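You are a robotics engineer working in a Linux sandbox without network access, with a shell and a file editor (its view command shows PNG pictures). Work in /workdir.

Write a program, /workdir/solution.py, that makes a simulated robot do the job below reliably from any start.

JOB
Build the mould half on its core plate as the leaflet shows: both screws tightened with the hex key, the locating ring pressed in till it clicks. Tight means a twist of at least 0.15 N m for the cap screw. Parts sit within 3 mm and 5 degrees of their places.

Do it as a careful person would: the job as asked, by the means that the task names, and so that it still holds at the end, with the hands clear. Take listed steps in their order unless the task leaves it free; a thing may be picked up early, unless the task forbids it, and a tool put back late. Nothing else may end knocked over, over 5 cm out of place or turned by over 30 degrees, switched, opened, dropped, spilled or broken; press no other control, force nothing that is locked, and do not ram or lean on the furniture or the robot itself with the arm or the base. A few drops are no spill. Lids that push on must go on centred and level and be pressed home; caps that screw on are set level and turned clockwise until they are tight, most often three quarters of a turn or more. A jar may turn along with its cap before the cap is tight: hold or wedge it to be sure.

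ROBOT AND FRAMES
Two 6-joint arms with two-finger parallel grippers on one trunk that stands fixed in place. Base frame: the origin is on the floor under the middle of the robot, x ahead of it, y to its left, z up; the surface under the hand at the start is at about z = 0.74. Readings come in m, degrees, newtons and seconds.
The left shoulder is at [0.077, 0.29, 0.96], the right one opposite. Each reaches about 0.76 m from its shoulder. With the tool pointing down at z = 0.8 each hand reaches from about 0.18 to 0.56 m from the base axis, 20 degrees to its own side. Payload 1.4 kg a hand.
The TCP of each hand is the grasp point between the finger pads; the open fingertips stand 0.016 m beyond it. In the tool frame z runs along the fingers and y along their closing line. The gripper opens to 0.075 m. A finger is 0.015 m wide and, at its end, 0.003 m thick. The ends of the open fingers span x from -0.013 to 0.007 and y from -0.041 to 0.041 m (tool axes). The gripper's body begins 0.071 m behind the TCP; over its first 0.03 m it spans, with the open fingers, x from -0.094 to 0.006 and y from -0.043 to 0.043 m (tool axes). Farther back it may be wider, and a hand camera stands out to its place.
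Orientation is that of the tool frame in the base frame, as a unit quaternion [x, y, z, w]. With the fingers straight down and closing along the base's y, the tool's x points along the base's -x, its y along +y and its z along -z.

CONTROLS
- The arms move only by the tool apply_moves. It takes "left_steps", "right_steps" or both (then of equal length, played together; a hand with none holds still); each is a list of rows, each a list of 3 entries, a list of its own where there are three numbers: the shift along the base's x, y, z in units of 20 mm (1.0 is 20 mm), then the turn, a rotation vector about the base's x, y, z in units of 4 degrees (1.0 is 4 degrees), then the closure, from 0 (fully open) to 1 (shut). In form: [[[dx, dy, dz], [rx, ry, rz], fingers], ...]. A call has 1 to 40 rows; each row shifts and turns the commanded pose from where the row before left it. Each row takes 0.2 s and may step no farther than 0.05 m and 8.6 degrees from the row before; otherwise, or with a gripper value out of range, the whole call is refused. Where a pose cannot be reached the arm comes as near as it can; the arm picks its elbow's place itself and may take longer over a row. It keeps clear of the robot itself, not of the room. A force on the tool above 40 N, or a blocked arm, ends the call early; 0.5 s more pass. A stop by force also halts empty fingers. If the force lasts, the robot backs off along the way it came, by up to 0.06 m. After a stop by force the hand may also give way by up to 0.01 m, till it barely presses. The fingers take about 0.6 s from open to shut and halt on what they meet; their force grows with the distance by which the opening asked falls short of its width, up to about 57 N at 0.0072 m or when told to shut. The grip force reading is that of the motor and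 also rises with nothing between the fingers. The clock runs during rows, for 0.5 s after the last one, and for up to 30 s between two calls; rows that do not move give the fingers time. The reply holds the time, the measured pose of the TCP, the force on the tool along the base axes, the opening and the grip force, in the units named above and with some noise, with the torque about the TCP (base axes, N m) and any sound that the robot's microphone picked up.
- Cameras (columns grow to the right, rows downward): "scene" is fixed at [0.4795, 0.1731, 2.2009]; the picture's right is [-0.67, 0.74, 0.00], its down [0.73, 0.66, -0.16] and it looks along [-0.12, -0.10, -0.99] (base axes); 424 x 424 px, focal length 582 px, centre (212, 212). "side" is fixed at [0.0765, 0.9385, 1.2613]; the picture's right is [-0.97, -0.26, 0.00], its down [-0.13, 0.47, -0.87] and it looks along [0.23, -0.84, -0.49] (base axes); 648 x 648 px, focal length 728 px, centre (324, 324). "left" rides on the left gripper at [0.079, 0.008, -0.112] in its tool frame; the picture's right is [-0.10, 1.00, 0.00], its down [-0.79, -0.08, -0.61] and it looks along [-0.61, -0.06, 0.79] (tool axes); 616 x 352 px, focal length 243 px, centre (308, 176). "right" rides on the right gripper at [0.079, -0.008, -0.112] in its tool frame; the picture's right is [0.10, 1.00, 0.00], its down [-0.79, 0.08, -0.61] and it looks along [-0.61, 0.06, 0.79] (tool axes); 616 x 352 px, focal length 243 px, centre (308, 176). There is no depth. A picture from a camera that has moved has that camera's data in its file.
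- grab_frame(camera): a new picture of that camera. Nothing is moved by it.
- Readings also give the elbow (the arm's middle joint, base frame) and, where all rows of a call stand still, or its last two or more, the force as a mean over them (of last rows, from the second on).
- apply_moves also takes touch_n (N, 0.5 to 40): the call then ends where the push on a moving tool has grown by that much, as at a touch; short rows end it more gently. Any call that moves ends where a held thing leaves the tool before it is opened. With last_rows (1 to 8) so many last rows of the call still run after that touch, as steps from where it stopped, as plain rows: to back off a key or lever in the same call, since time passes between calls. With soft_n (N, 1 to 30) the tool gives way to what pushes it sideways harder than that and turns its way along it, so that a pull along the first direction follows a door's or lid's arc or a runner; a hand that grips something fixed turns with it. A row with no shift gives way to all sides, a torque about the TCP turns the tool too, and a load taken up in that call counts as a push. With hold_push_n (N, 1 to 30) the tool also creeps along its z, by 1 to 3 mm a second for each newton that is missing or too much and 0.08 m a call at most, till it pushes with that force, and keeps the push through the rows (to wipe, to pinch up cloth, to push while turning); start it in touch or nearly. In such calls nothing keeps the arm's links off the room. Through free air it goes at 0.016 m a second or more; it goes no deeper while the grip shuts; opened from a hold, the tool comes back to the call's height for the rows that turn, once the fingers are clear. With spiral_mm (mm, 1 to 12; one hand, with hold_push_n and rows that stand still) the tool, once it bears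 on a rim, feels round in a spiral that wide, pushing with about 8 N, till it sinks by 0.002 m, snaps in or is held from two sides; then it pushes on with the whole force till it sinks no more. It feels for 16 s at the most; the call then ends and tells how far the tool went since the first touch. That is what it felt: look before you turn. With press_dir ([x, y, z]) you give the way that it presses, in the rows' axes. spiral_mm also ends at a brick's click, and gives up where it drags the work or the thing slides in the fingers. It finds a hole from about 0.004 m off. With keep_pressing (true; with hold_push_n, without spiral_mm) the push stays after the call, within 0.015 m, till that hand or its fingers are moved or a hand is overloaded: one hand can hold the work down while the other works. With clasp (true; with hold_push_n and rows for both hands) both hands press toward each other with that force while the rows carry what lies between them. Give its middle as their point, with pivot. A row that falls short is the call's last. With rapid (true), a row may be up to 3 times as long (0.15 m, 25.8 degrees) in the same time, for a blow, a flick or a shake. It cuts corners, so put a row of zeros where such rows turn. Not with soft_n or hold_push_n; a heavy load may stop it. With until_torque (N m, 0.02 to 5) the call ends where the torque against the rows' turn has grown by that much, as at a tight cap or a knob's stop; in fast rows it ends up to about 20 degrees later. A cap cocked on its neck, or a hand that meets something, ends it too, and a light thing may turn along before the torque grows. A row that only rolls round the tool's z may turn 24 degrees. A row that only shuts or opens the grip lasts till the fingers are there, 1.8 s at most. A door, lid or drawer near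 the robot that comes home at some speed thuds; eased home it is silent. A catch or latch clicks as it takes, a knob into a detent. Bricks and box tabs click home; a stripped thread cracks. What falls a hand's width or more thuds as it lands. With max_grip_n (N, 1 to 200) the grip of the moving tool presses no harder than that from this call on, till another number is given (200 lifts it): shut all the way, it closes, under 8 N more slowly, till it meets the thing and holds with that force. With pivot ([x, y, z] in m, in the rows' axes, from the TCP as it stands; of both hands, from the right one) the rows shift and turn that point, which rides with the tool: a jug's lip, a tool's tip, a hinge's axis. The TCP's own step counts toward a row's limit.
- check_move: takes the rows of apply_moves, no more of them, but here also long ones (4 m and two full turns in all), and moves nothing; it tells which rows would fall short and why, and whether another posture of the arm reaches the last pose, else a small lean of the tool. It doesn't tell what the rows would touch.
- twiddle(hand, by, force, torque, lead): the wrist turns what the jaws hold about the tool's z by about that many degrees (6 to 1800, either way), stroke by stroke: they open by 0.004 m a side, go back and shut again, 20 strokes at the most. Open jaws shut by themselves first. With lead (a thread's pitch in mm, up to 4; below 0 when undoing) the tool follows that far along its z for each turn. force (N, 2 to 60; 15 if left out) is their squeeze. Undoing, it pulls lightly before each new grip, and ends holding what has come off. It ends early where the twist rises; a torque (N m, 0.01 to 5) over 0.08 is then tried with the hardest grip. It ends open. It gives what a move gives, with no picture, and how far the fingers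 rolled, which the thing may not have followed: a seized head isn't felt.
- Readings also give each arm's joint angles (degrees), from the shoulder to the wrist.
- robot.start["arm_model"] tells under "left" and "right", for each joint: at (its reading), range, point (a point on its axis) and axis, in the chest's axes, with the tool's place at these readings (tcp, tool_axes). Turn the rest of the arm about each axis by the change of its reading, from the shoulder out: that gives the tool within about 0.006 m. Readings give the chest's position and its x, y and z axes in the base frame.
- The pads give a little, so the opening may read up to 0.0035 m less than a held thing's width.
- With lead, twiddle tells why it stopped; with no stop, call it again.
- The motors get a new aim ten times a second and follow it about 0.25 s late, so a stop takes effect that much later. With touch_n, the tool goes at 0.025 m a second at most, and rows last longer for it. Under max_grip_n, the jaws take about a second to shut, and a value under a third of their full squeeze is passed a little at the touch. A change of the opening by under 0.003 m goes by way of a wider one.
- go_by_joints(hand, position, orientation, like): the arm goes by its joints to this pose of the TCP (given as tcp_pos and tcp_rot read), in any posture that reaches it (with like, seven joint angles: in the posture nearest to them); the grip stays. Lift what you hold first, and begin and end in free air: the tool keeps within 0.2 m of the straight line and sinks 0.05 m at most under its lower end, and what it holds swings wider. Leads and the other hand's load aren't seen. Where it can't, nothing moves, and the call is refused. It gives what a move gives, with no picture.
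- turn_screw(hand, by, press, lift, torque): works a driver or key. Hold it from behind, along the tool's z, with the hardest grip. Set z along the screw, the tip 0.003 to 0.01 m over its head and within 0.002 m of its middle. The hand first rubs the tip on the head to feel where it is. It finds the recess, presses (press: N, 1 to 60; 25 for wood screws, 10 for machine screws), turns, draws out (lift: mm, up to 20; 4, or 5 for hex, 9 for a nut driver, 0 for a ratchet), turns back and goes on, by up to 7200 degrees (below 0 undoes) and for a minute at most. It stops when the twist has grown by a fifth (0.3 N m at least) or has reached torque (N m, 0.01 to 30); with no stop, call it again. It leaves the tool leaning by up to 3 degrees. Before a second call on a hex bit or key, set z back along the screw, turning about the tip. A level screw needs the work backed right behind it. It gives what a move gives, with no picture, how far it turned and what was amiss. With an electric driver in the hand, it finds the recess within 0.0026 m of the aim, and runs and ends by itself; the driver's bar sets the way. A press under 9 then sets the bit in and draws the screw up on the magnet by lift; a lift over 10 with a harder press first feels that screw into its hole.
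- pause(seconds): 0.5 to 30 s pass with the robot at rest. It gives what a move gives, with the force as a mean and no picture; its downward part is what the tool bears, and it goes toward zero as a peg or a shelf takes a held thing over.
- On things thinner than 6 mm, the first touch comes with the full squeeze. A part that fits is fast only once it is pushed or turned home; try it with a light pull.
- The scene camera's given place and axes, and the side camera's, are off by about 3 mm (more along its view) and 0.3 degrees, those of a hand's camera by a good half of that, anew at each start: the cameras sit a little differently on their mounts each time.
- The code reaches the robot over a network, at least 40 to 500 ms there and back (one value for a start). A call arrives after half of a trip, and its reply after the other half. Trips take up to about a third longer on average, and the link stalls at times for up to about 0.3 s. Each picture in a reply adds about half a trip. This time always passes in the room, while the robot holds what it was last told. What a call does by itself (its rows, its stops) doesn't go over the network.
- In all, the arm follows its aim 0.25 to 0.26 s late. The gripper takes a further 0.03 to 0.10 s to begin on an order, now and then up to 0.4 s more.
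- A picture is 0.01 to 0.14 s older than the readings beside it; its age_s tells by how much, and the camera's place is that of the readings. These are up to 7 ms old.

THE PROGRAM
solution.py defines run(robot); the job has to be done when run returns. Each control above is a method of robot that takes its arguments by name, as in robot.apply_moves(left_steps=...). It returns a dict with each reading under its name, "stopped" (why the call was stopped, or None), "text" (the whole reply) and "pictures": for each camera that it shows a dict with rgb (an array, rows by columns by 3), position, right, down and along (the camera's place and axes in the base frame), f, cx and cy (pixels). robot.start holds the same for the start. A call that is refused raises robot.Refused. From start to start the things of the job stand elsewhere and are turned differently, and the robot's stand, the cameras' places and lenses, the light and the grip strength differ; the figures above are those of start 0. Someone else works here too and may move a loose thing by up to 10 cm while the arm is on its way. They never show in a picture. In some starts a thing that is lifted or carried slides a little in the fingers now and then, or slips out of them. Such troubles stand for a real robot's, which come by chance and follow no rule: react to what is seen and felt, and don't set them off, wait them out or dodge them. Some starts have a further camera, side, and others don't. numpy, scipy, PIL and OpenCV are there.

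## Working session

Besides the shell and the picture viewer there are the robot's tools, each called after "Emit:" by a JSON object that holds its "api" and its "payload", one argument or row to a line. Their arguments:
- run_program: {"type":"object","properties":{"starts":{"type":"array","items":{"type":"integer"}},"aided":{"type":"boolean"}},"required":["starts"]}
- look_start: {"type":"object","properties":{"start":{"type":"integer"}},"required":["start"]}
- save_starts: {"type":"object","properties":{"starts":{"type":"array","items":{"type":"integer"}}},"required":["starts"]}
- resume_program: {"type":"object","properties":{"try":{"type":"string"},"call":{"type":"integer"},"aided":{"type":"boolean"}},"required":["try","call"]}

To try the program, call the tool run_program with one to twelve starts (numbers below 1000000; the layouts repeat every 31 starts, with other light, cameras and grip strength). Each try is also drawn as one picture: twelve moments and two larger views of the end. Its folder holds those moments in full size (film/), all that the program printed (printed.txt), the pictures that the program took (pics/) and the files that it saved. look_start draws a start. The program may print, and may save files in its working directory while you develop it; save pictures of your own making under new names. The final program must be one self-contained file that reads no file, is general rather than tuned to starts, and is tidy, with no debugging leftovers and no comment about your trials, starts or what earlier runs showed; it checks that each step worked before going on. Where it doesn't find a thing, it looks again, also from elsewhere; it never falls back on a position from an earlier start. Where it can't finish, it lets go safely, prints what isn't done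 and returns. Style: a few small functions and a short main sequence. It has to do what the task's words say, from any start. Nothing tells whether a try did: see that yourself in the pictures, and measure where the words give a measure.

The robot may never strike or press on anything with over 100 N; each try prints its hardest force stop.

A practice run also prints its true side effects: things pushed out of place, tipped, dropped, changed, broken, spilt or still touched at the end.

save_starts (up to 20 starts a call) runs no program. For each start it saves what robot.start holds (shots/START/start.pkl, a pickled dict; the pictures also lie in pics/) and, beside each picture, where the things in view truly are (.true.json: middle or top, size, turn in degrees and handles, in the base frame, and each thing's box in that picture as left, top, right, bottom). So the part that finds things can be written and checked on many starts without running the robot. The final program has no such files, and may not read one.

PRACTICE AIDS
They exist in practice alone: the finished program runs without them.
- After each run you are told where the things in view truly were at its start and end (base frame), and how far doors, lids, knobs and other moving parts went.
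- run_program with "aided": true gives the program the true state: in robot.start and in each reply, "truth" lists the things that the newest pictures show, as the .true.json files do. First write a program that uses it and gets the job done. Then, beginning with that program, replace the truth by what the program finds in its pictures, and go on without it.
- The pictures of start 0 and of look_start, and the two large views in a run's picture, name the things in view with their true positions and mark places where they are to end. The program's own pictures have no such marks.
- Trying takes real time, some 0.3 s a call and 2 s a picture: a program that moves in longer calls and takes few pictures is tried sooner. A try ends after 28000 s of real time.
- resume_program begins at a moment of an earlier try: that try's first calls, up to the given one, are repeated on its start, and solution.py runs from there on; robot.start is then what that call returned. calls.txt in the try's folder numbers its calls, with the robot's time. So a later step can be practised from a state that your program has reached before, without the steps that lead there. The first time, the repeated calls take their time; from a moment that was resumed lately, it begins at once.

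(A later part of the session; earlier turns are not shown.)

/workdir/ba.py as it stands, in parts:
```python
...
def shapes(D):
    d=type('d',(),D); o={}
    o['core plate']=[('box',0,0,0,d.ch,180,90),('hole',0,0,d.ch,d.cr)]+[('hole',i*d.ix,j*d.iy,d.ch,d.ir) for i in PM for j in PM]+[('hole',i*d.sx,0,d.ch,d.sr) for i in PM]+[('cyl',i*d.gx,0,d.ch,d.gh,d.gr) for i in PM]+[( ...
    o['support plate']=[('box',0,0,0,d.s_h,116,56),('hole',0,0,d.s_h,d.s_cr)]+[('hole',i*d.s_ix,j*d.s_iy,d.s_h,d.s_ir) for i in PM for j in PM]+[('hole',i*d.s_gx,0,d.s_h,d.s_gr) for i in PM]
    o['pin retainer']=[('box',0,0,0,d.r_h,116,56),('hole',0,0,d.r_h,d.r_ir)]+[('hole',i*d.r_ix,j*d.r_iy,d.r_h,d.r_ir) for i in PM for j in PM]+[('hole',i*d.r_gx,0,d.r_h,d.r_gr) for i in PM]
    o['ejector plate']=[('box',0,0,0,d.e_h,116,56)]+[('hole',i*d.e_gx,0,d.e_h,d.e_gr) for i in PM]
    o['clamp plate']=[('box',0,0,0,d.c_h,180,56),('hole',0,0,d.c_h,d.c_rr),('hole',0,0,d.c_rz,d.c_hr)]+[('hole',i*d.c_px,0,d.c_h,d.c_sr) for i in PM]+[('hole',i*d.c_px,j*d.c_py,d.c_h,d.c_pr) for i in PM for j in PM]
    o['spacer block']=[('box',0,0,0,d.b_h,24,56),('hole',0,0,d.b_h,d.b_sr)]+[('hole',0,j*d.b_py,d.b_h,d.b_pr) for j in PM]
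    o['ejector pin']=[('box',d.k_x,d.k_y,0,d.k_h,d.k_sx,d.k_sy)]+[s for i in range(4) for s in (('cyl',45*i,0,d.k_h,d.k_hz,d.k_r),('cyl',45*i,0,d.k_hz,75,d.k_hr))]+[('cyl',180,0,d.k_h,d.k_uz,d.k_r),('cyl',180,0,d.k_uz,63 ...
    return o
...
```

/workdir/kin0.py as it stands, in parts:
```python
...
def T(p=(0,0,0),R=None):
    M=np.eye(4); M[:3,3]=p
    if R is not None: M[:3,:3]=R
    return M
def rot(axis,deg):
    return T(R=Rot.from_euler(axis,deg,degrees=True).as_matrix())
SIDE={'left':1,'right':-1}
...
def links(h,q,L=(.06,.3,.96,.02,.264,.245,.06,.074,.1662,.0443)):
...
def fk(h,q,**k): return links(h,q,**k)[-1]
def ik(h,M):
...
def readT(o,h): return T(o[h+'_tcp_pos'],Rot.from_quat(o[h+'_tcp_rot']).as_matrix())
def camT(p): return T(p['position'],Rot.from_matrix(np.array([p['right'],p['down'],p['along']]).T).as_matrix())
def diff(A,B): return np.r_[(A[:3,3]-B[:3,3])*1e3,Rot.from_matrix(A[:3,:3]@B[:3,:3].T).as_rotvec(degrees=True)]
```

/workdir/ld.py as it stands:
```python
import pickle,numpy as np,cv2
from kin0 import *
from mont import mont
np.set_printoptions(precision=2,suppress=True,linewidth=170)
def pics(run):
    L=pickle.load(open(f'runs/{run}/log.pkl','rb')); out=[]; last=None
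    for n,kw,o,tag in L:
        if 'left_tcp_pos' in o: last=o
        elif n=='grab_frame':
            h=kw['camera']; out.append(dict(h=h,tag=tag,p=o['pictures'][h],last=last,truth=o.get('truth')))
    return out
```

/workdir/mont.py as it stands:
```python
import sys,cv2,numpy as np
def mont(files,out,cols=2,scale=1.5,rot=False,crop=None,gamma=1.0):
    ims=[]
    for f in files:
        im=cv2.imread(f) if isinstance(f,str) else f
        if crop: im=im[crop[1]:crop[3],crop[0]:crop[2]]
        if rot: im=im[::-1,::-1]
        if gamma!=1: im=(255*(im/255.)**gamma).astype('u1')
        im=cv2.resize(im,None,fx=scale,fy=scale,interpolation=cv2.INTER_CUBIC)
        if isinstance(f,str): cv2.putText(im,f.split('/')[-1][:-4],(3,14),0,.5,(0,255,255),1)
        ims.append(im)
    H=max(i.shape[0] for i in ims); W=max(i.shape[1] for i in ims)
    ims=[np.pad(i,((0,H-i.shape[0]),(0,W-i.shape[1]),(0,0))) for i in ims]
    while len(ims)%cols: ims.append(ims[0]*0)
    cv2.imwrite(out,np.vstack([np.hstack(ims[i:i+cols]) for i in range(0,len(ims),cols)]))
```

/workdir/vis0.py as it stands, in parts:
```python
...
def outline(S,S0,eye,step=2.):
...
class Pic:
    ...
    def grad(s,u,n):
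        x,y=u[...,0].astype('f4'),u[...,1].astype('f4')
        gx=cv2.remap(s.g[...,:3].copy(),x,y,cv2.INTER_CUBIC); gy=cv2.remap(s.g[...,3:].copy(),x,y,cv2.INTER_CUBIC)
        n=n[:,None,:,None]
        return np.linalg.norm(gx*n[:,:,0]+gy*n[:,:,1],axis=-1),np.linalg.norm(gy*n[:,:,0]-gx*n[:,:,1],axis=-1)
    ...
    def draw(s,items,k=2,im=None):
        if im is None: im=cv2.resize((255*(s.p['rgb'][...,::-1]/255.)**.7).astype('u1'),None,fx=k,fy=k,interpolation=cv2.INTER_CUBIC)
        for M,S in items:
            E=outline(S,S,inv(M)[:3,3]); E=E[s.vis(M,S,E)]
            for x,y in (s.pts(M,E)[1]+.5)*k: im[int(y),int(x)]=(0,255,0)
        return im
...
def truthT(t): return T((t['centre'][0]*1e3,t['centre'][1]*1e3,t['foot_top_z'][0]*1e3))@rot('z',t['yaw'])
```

View /workdir/v/a.png

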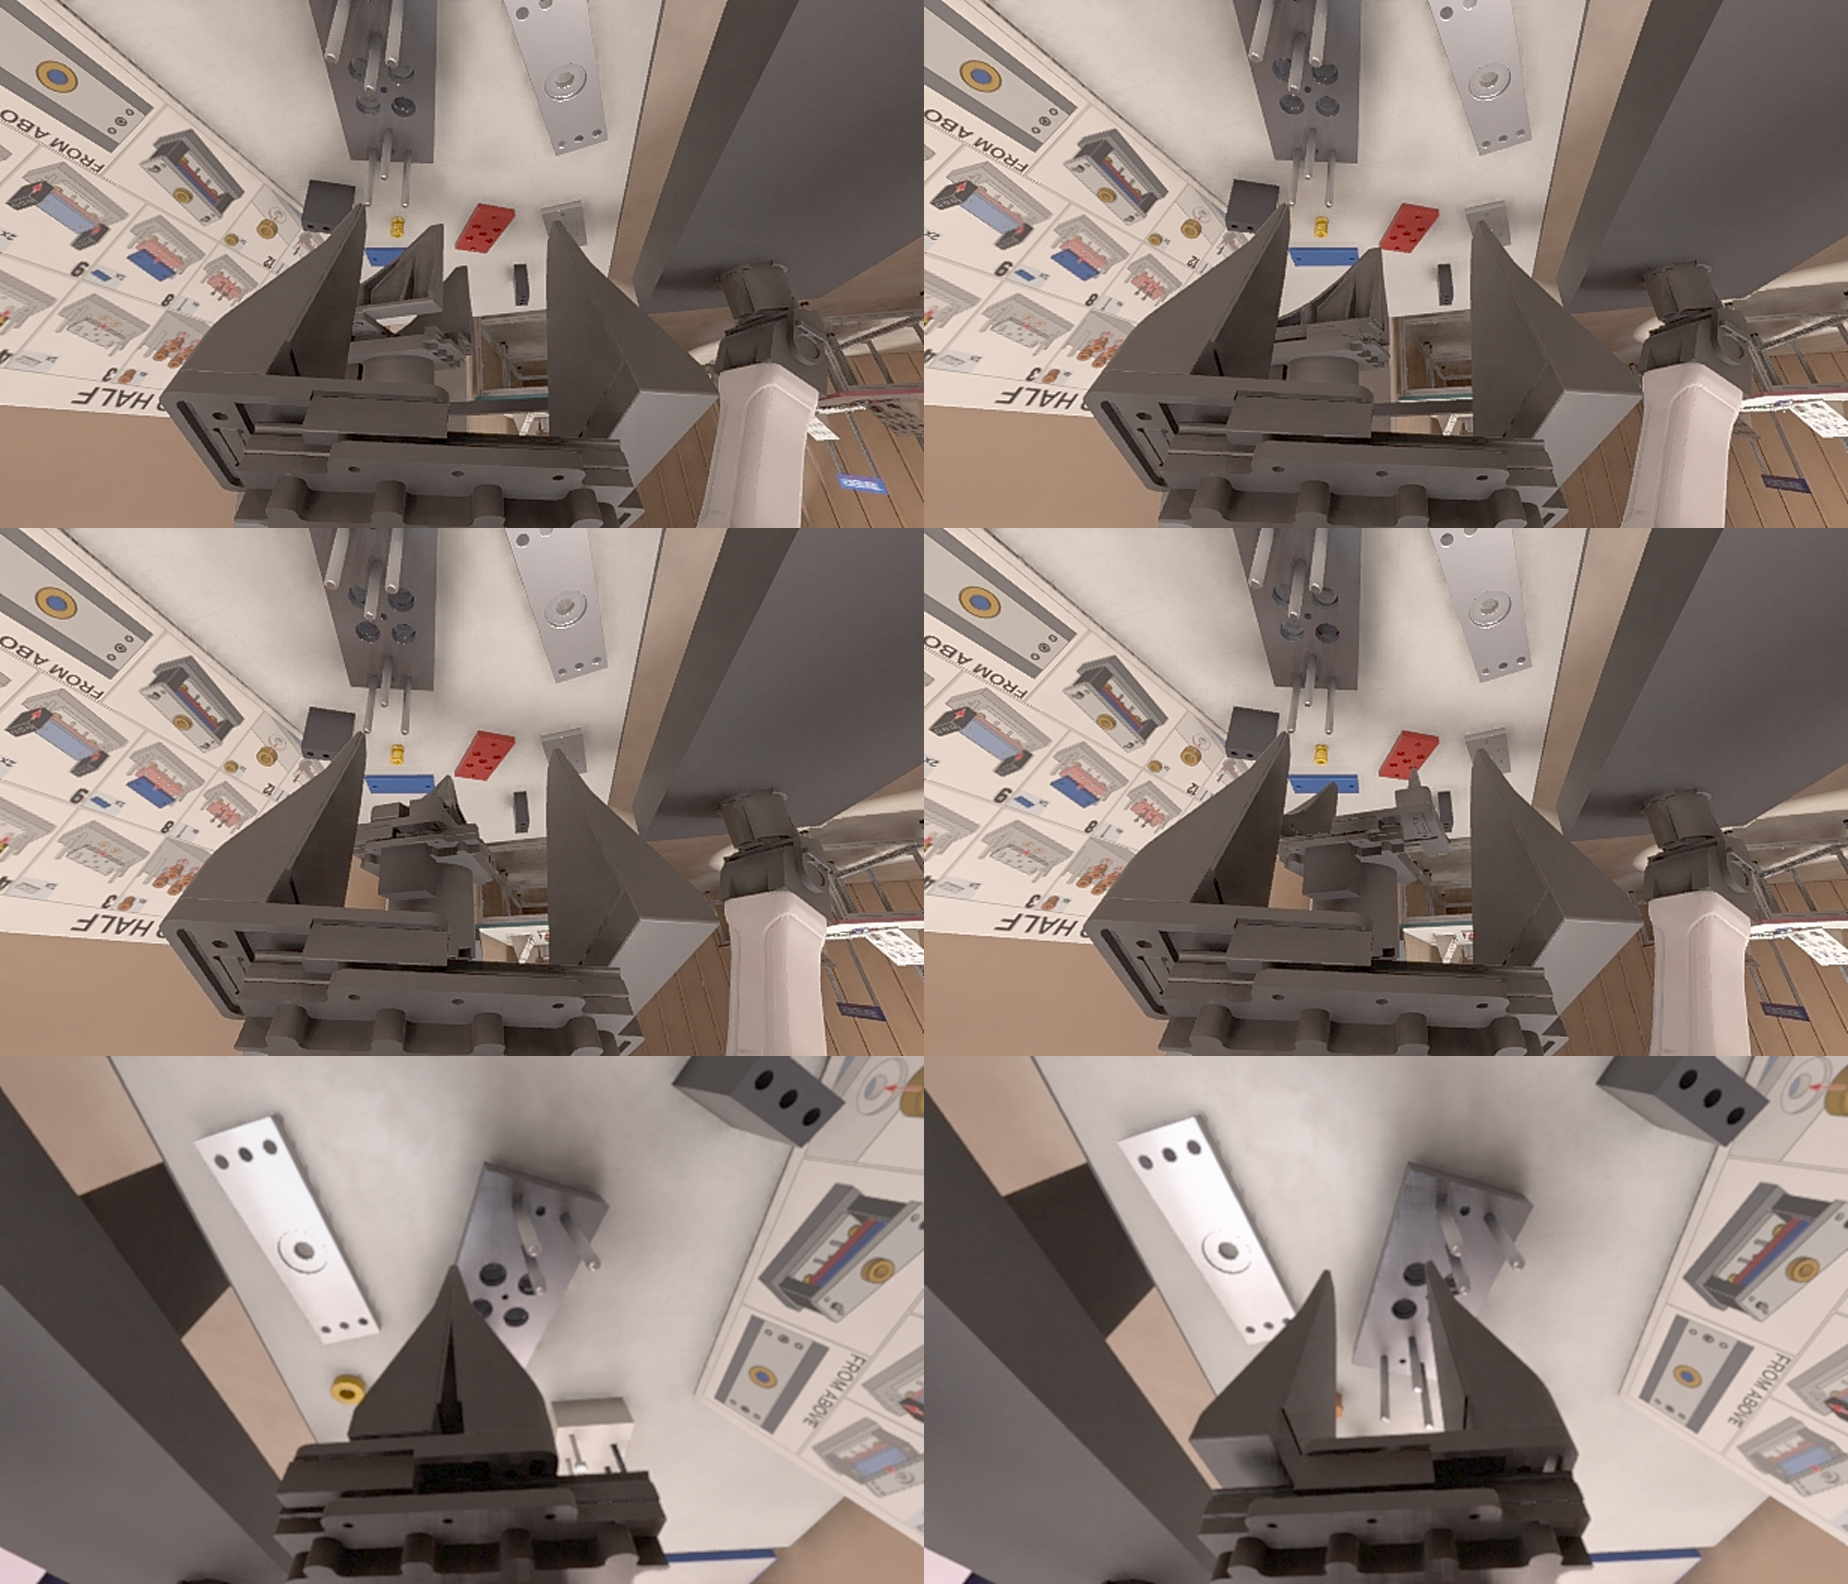

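View /workdir/v/b.png

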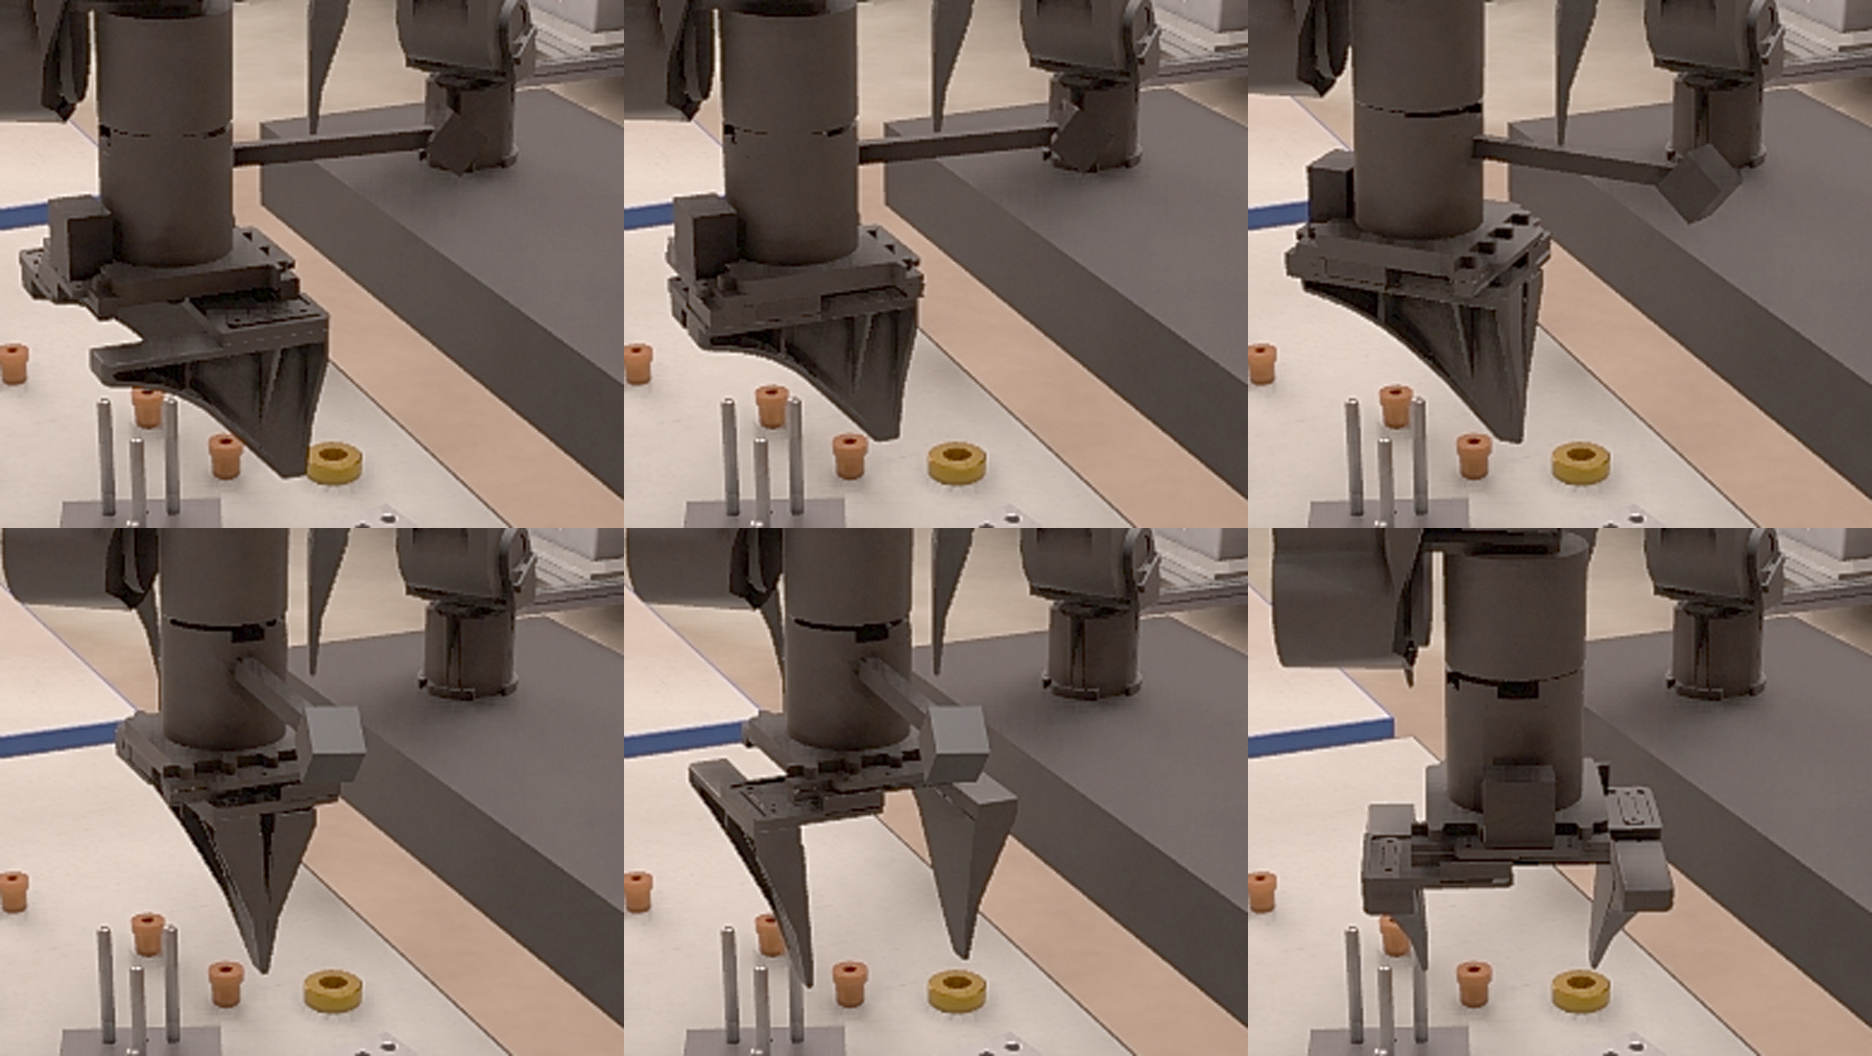

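```bash
cd /workdir; cat > t4.py <<'E'
from ld import *; from vis0 import *
from scipy.optimize import least_squares
import glob
for h in SIDE:
    X=[]
    for r in ('005_start13','005_start4','005_start5','005_start0'):
        for a in pics(r):
            if a['h']==h:
                M=inv(readT(a['last'],h))@camT(a['p']); X.append(np.r_[M[:3,3]*1e3,Rot.from_matrix(M[:3,:3]).as_euler('ZYX',degrees=True)])
    print(h,np.median(X,0).round(3).tolist())
V=pickle.load(open('corefits.pkl','rb'))
MOUNT={h:T((.0792,.008*s,-.1124))@rot('z',90+5.6*s)@rot('x',-37.7) for h,s in SIDE.items()}
def grav(h,q):
    A=links(h,q); pts=[(1.5,(A[1][:3,3]+A[2][:3,3])/2,1),(1.,(A[2][:3,3]+A[3][:3,3])/2,2),(.47,(A[3][:3,3]+A[4][:3,3])/2,3),(.4,A[4][:3,3],4),(.7,(A[5]@[0,0,.07,1])[:3],5)]
    ax=[2,1,1,1,0,2]
    return np.array([sum(np.cross(p-A[j][:3,3],[0,0,-9.81*m])@A[j][:3,ax[j]] for m,p,k in pts if k>=j) for j in range(6)])
L0=np.array((.06,.3,.96,.02,.264,.245,.06,.074,.1662,.0443))
for mode in ('none','dir','gsign','gain','len','base','dir gsign','dir gsign gain','dir gsign gain len base'):
 E=[];XS=[]
 for r in ('005_start13','005_start4','005_start5','005_start0'):
  for h in SIDE:
    Q=[];Cs=[];G=[]
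    for v in V:
        if v[0]==r and v[1]==h:
            C=v[2].copy(); C[:3,3]/=1e3; Q.append(ik(h,C@inv(MOUNT[h]))[0]); C=v[4]@inv(v[3]); C[:3,3]/=1e3; Cs.append(C); G.append(grav(h,Q[-1])); W=T(v[4][:3,3]/1e3)
    Q=np.array(Q); Dq=np.tanh(np.diff(Q,axis=0,prepend=Q[:1])/.5); qm=Q.mean(0)
    def res(x,full=False):
        B=W@tw(np.r_[x[18:21]/1e3,x[49:51]*('base' in mode),x[21]])@inv(W); L=L0.copy(); L[:9]+=x[40:49]/1e3*('len' in mode)
        e=np.array([diff(fk(h,q+x[:6]+x[6:12]*g+x[22:28]*d*('dir' in mode)+x[28:34]*np.tanh(g/.03)*('gsign' in mode)+x[34:40]*(q-qm)/100*('gain' in mode),L=L)@MOUNT[h]@tw(x[12:18]*[.001,.001,.001,1,1,1])@T((0,-.04,.18)),B@C@T((0,-.04,.18))) for q,C,g,d in zip(Q,Cs,G,Dq)])
        if full: return e
        return np.r_[(e/[.3,.3,.3,.1,.1,.1]).ravel(),x[:6]/3,x[6:12]/.5,x[12:15]/2,x[15:18]/.2,x[18:22]/[.3,.3,.1,.3],x[22:34]/.3,x[34:40]/3,x[40:49]/3,x[49:]/.5]
    s=least_squares(res,np.zeros(51),max_nfev=4); E.append(res(s.x,True)); XS.append(s.x)
 XS=np.array(XS); print(mode,np.vstack(E).std(0))
 if mode.startswith('dir gsign'):
   for n,a,b in (('off',0,6),('sag',6,12),('dir',22,28),('gs',28,34),('gain',34,40),('len',40,51)): print('   ',n,XS[:,a:b].mean(0),XS[:,a:b].std(0))
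E
time python3 t4.py
```

```text
left [79.121, 7.972, -112.494, 95.559, -0.006, -37.755]
right [79.033, -7.537, -113.128, 84.375, -0.007, -37.721]
none [0.6  0.7  0.7  0.15 0.14 0.13]
dir [0.42 0.5  0.68 0.14 0.13 0.09]
gsign [0.57 0.7  0.69 0.15 0.13 0.13]
gain [0.58 0.65 0.69 0.13 0.13 0.14]
len [0.57 0.62 0.66 0.12 0.12 0.13]
base [0.53 0.59 0.28 0.11 0.11 0.12]
dir gsign [0.4  0.48 0.66 0.14 0.13 0.09]
    off [ 0.31 -0.72  1.12 -1.15  0.08 -0.8 ] [0.92 1.49 1.52 1.62 1.76 2.35]
    sag [-0.    0.05 -0.04  0.05  0.13 -0.  ] [0.   0.07 0.13 0.59 0.33 0.  ]
    dir [-0.12 -0.01 -0.   -0.01 -0.03 -0.03] [0.04 0.03 0.05 0.03 0.03 0.02]
    gs [-0.   -0.1   0.08  0.01  0.07  0.  ] [0.   0.21 0.15 0.15 0.05 0.  ]
    gain [0. 0. 0. 0. 0. 0.] [0. 0. 0. 0. 0. 0.]
    len [0. 0. 0. 0. 0. 0. 0. 0. 0. 0. 0.] [0. 0. 0. 0. 0. 0. 0. 0. 0. 0. 0.]
dir gsign gain [0.35 0.41 0.66 0.13 0.13 0.09]
    off [ 0.3  -0.87  0.96 -1.09  0.07 -0.82] [0.92 1.23 1.56 1.75 1.76 2.34]
    sag [ 0.    0.05 -0.    0.19  0.04  0.  ] [0.   0.09 0.2  0.35 0.09 0.  ]
    dir [-0.14 -0.02 -0.   -0.02 -0.05 -0.01] [0.03 0.03 0.05 0.02 0.03 0.05]
    gs [-0.   -0.07  0.07 -0.01  0.05  0.  ] [0.   0.13 0.13 0.17 0.05 0.  ]
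    gain [ 0.98  0.15  0.09  0.19  0.23 -0.02] [0.8  0.75 0.82 0.35 0.58 0.09]
    len [0. 0. 0. 0. 0. 0. 0. 0. 0. 0. 0.] [0. 0. 0. 0. 0. 0. 0. 0. 0. 0. 0.]
dir gsign gain len base [0.25 0.29 0.24 0.08 0.1  0.06]
    off [ 0.24 -0.36 -0.19 -0.66  0.11 -0.9 ] [0.77 0.61 0.5  1.08 1.62 2.39]
    sag [0.   0.05 0.08 0.25 0.05 0.  ] [0.   0.06 0.11 0.18 0.1  0.  ]
    dir [-0.14 -0.01  0.01 -0.01 -0.04 -0.04] [0.02 0.01 0.01 0.02 0.02 0.02]
    gs [ 0.   -0.02 -0.    0.06  0.04  0.  ] [0.   0.05 0.03 0.05 0.04 0.  ]
    gain [ 0.7   0.14  0.08 -0.01 -0.02 -0.01] [0.45 0.56 0.24 0.37 0.43 0.06]
    len [-0.57  0.54  0.11 -0.18 -0.31  0.87  0.1  -0.24 -0.47 -0.18  0.64] [1.51 1.23 0.26 0.88 0.66 0.64 0.44 0.48 0.77 0.35 0.41]
real	0m26.602s
user	0m46.645s
sys	0m0.116s
```

```bash
cd /workdir; cat > cal0.py <<'E'
from ld import *; from vis0 import *
from scipy.optimize import least_squares
V=pickle.load(open('corefits.pkl','rb'))
MOUNT={h:T((.079,.008*s,-.1124))@rot('z',90+5.6*s)@rot('x',-37.7) for h,s in SIDE.items()}
def grav(h,q):
    A=links(h,q); pts=[(1.5,(A[1][:3,3]+A[2][:3,3])/2,1),(1.,(A[2][:3,3]+A[3][:3,3])/2,2),(.47,(A[3][:3,3]+A[4][:3,3])/2,3),(.4,A[4][:3,3],4),(.7,(A[5]@[0,0,.07,1])[:3],5)]
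    ax=[2,1,1,1,0,2]
    return np.array([sum(np.cross(p-A[j][:3,3],[0,0,-9.81*m])@A[j][:3,ax[j]] for m,p,k in pts if k>=j) for j in range(6)])
mm=np.array([.001,.001,.001,1,1,1])
def model(h,x,q,g,d=0):
    B=T((.06,.3*SIDE[h],.9))
    return B@tw(x[18:24]*mm)@inv(B)@fk(h,q+x[:6]+x[6:12]*g-d*np.array([.13,0,0,0,.04,.04]))@MOUNT[h]@tw(x[12:18]*mm)
X={}
for r in ('005_start13','005_start4','005_start5','005_start0'):
  for h in SIDE:
    Q=[];Cs=[];G=[]
    for v in V:
        if v[0]==r and v[1]==h:
            C=v[2].copy(); C[:3,3]/=1e3; Q.append(ik(h,C@inv(MOUNT[h]))[0]); C=v[4]@inv(v[3]); C[:3,3]/=1e3; Cs.append(C); G.append(grav(h,Q[-1]))
    Q=np.array(Q); Dq=np.tanh(np.diff(Q,axis=0,prepend=[[30*SIDE[h],0,0,0,0,0]])/.5)
    def res(x,full=False):
        e=np.array([diff(model(h,x,q,g,d)@T((0,-.04,.18)),C@T((0,-.04,.18))) for q,C,g,d in zip(Q,Cs,G,Dq)])
        if full: return e
        return np.r_[(e/[.3,.3,.3,.1,.1,.1]).ravel(),x[:6]/3,(x[6:12]-[0,.05,.08,.2,.2,0])/[1,.1,.1,.3,.3,1],x[12:15]/2,x[15:18]/.2,x[18:]/[2,2,2,.7,.7,.1]]
    s=least_squares(res,np.zeros(24),max_nfev=4); X[r,h]=s.x
    if __name__=='__main__': print(r,h,res(s.x,True).std(0),'\n   ',s.x[:6],s.x[7:11],s.x[12:15],s.x[18:23])
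def calC(r,h,p):
    q=ik(h,camT(p)@inv(MOUNT[h]))[0]; C=model(h,X[r,h],q,grav(h,q)); C[:3,3]*=1e3; return C
def tri(obs):
    A=np.zeros((3,3)); b=np.zeros(3)
    for C,u,v in obs:
        d=C[:3,:3]@[(u-308)/243.3,(v-176)/243.3,1]; d/=np.linalg.norm(d); Pm=np.eye(3)-np.outer(d,d); A+=Pm; b+=Pm@C[:3,3]
    return np.linalg.solve(A,b)
if __name__=='__main__':
    import json
    def C(n): return calC('005_start4',n[4:],json.load(open(f'runs/004_start4/pics/{n}.json')))
    def ro(n,x,y): return C(n),616-x/1.5,352-y/1.5
    TL=tri([ro('010_left',136,8),ro('017_left',148,197)]); TR=tri([ro('010_left',727,14),ro('017_left',786,166),ro('008_left',843,33)])
    BR=tri([ro('010_left',868,407),ro('013_left',741,463),(C('037_right'),561/1.5,100),(C('022_left'),312,350/1.5)])
    print(TL,TR,BR,np.linalg.norm(TL-TR),np.linalg.norm(TR-BR))
    ex=(TR-TL)/np.linalg.norm(TR-TL); ey=(BR-TR)/np.linalg.norm(BR-TR)
    u,v=np.meshgrid(np.arange(-20,460,.5),np.arange(-20,330,.5)); P=TL+u[...,None]*ex+v[...,None]*ey; ims=[]
    for n in ('010_left','013_left'):
        Q=ap(inv(C(n)),P); ims.append(cv2.remap(cv2.imread(f'runs/004_start4/pics/{n}.png'),(307.5+243.3*Q[...,0]/Q[...,2]).astype('f4'),(175.5+243.3*Q[...,1]/Q[...,2]).astype('f4'),cv2.INTER_CUBIC))
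    mont(ims,'v/a.png',2,1)
E
python3 cal0.py
cat > t5.py <<'E'
from cal0 import *
import ba
D=dict(ba.D0); D.update(k_h=35.,k_sz=88.,k_st=96.,k_kz=79.,k_kt=96.,k_sy=76.,k_y=22.,k_hz=70.)
Vs=[]
for r in ('005_start4','005_start5','005_start0'):
    for a in pics(r):
        if a['tag']=='ejector pin':
            p=Pic(a['p'],a['h']); ts=[t for t in a['truth'] if t['name'] in('ejector pin','sprue puller')]; W=truthT(ts[0]); W[2,3]=740; d=np.subtract(ts[4]['centre'],ts[0]['centre']); W[:3,:3]=rot('z',np.degrees(np.arctan2(d[1],d[0])))[:3,:3]
            M=inv(calC(r,a['h'],a['p']))@W; S=ba.shapes(D)['ejector pin']; E=outline(S,S,inv(M)[:3,3])
            if p.vis(M,S,E).sum()>500: Vs.append((p,M))
print(len(Vs))
def score(D):
    S=ba.shapes(D)['ejector pin']; t=0
    for p,M in Vs:
        E=outline(S,S,inv(M)[:3,3],3); E=E[p.vis(M,S,E)]; P,u,n,L=p.pts(M,E); gn,gt=p.grad(u[:,None],n); t+=((gn-gt)/(gn+gt+8)).sum()-.1*len(u)
    return t
for rg in (np.arange(-12,12.1,1),np.arange(-4,4.1,.5)):
    for k in D:
        if k[0]=='k' and k[-1]!='r': D[k]+=rg[np.argmax([score({**D,k:D[k]+d+.001}) for d in rg])]
    print({k:float(v) for k,v in D.items() if k[0]=='k'})
mont([p.draw([(M,ba.shapes(D)['ejector pin'])],2)[:440,200:1100] for p,M in Vs[::2][:6]],'v/b.png',2,1)
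E
time python3 t5.py
```

```text
005_start13 left [0.38 0.44 0.3  0.15 0.14 0.06] 
    [ 0.06  0.9  -1.    2.47 -1.88  0.36] [-0.07 -0.01  0.76 -0.37] [0.77 1.14 0.97] [ 3.66 -1.39  1.12  0.83  0.7 ]
005_start13 right [0.2  0.26 0.24 0.1  0.08 0.04] 
    [ 0.17  0.52 -0.52 -0.82  0.41 -0.71] [0.03 0.07 0.56 0.26] [-1.16 -0.51 -2.11] [-3.17  2.12 -1.64 -0.36 -0.85]
005_start4 left [0.2  0.15 0.32 0.09 0.07 0.04] 
    [ 0.05  0.03 -0.1  -1.04  0.   -0.41] [0.03 0.08 0.34 0.37] [ 2.92  3.66 -0.95] [-2.54 -0.54 -0.69  0.44 -0.69]
005_start4 right [0.32 0.33 0.26 0.06 0.11 0.07] 
    [-1.02  0.52  0.21 -0.57 -1.89  4.43] [0.   0.08 0.41 0.51] [ 1.22  1.5  -0.35] [-0.55 -1.7  -0.48 -0.16 -0.5 ]
005_start5 left [0.33 0.29 0.29 0.08 0.1  0.03] 
    [-0.06 -1.05  0.69 -1.75 -0.1  -4.11] [0.06 0.14 0.19 1.  ] [ 0.62  0.37 -1.49] [-1.85  1.45 -0.36  0.73 -1.06]
005_start5 right [0.39 0.55 0.37 0.16 0.19 0.08] 
    [ 1.69 -0.36  0.04 -2.42  3.27 -1.48] [0.05 0.13 0.54 0.78] [-1.18 -0.71 -2.12] [-1.53  0.67 -0.49 -0.12 -0.87]
005_start0 left [0.23 0.37 0.35 0.14 0.13 0.05] 
    [ 0.19 -0.99  0.61 -1.43  1.3  -1.16] [0.04 0.08 0.18 0.41] [ 0.46  0.6  -1.31] [-1.77  4.11 -0.65  0.63 -0.24]
005_start0 right [0.3  0.7  0.32 0.12 0.14 0.06] 
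    [ 0.7  -0.05  0.38 -2.66 -0.24 -1.37] [ 0.05  0.14 -0.42  1.06] [-0.07 -0.09 -0.57] [-3.66 -1.88 -1.45 -0.17 -1.33]
[ 751.76  267.5  1005.54] [ 772.48 -151.01 1005.79] [ 623.27 -155.01  741.18] 419.02680217352827 303.7997998051892
12
{'k_x': 88.0, 'k_y': 24.0, 'k_h': 36.0, 'k_sx': 211.0, 'k_sy': 77.0, 'k_r': 3.0, 'k_hz': 72.0, 'k_hr': 6.0, 'k_uz': 62.0, 'k_s0': 22.0, 'k_s1': 66.0, 'k_sy2': 50.0, 'k_sr': 4.0, 'k_sz': 96.0, 'k_st': 95.0, 'k_shr': 6.5, 'k_kx': 139.0, 'k_kz': 81.0, 'k_kt': 93.0, 'k_kl': 69.0, 'k_kw': 15.0, 'k_kr': 3.2}
{'k_x': 88.5, 'k_y': 24.0, 'k_h': 37.0, 'k_sx': 210.5, 'k_sy': 77.0, 'k_r': 3.0, 'k_hz': 73.0, 'k_hr': 6.0, 'k_uz': 61.5, 'k_s0': 22.5, 'k_s1': 66.5, 'k_sy2': 50.0, 'k_sr': 4.0, 'k_sz': 96.0, 'k_st': 96.0, 'k_shr': 6.5, 'k_kx': 135.0, 'k_kz': 77.0, 'k_kt': 89.0, 'k_kl': 65.0, 'k_kw': 11.0, 'k_kr': 3.2}/workdir/vis0.py:12: RuntimeWarning: invalid value encountered in divide
  return np.c_[a+t*(b-a),0*t+(b-a)/np.linalg.norm(b-a)]

real	1m7.923s
user	1m7.898s
sys	0m0.139s
```

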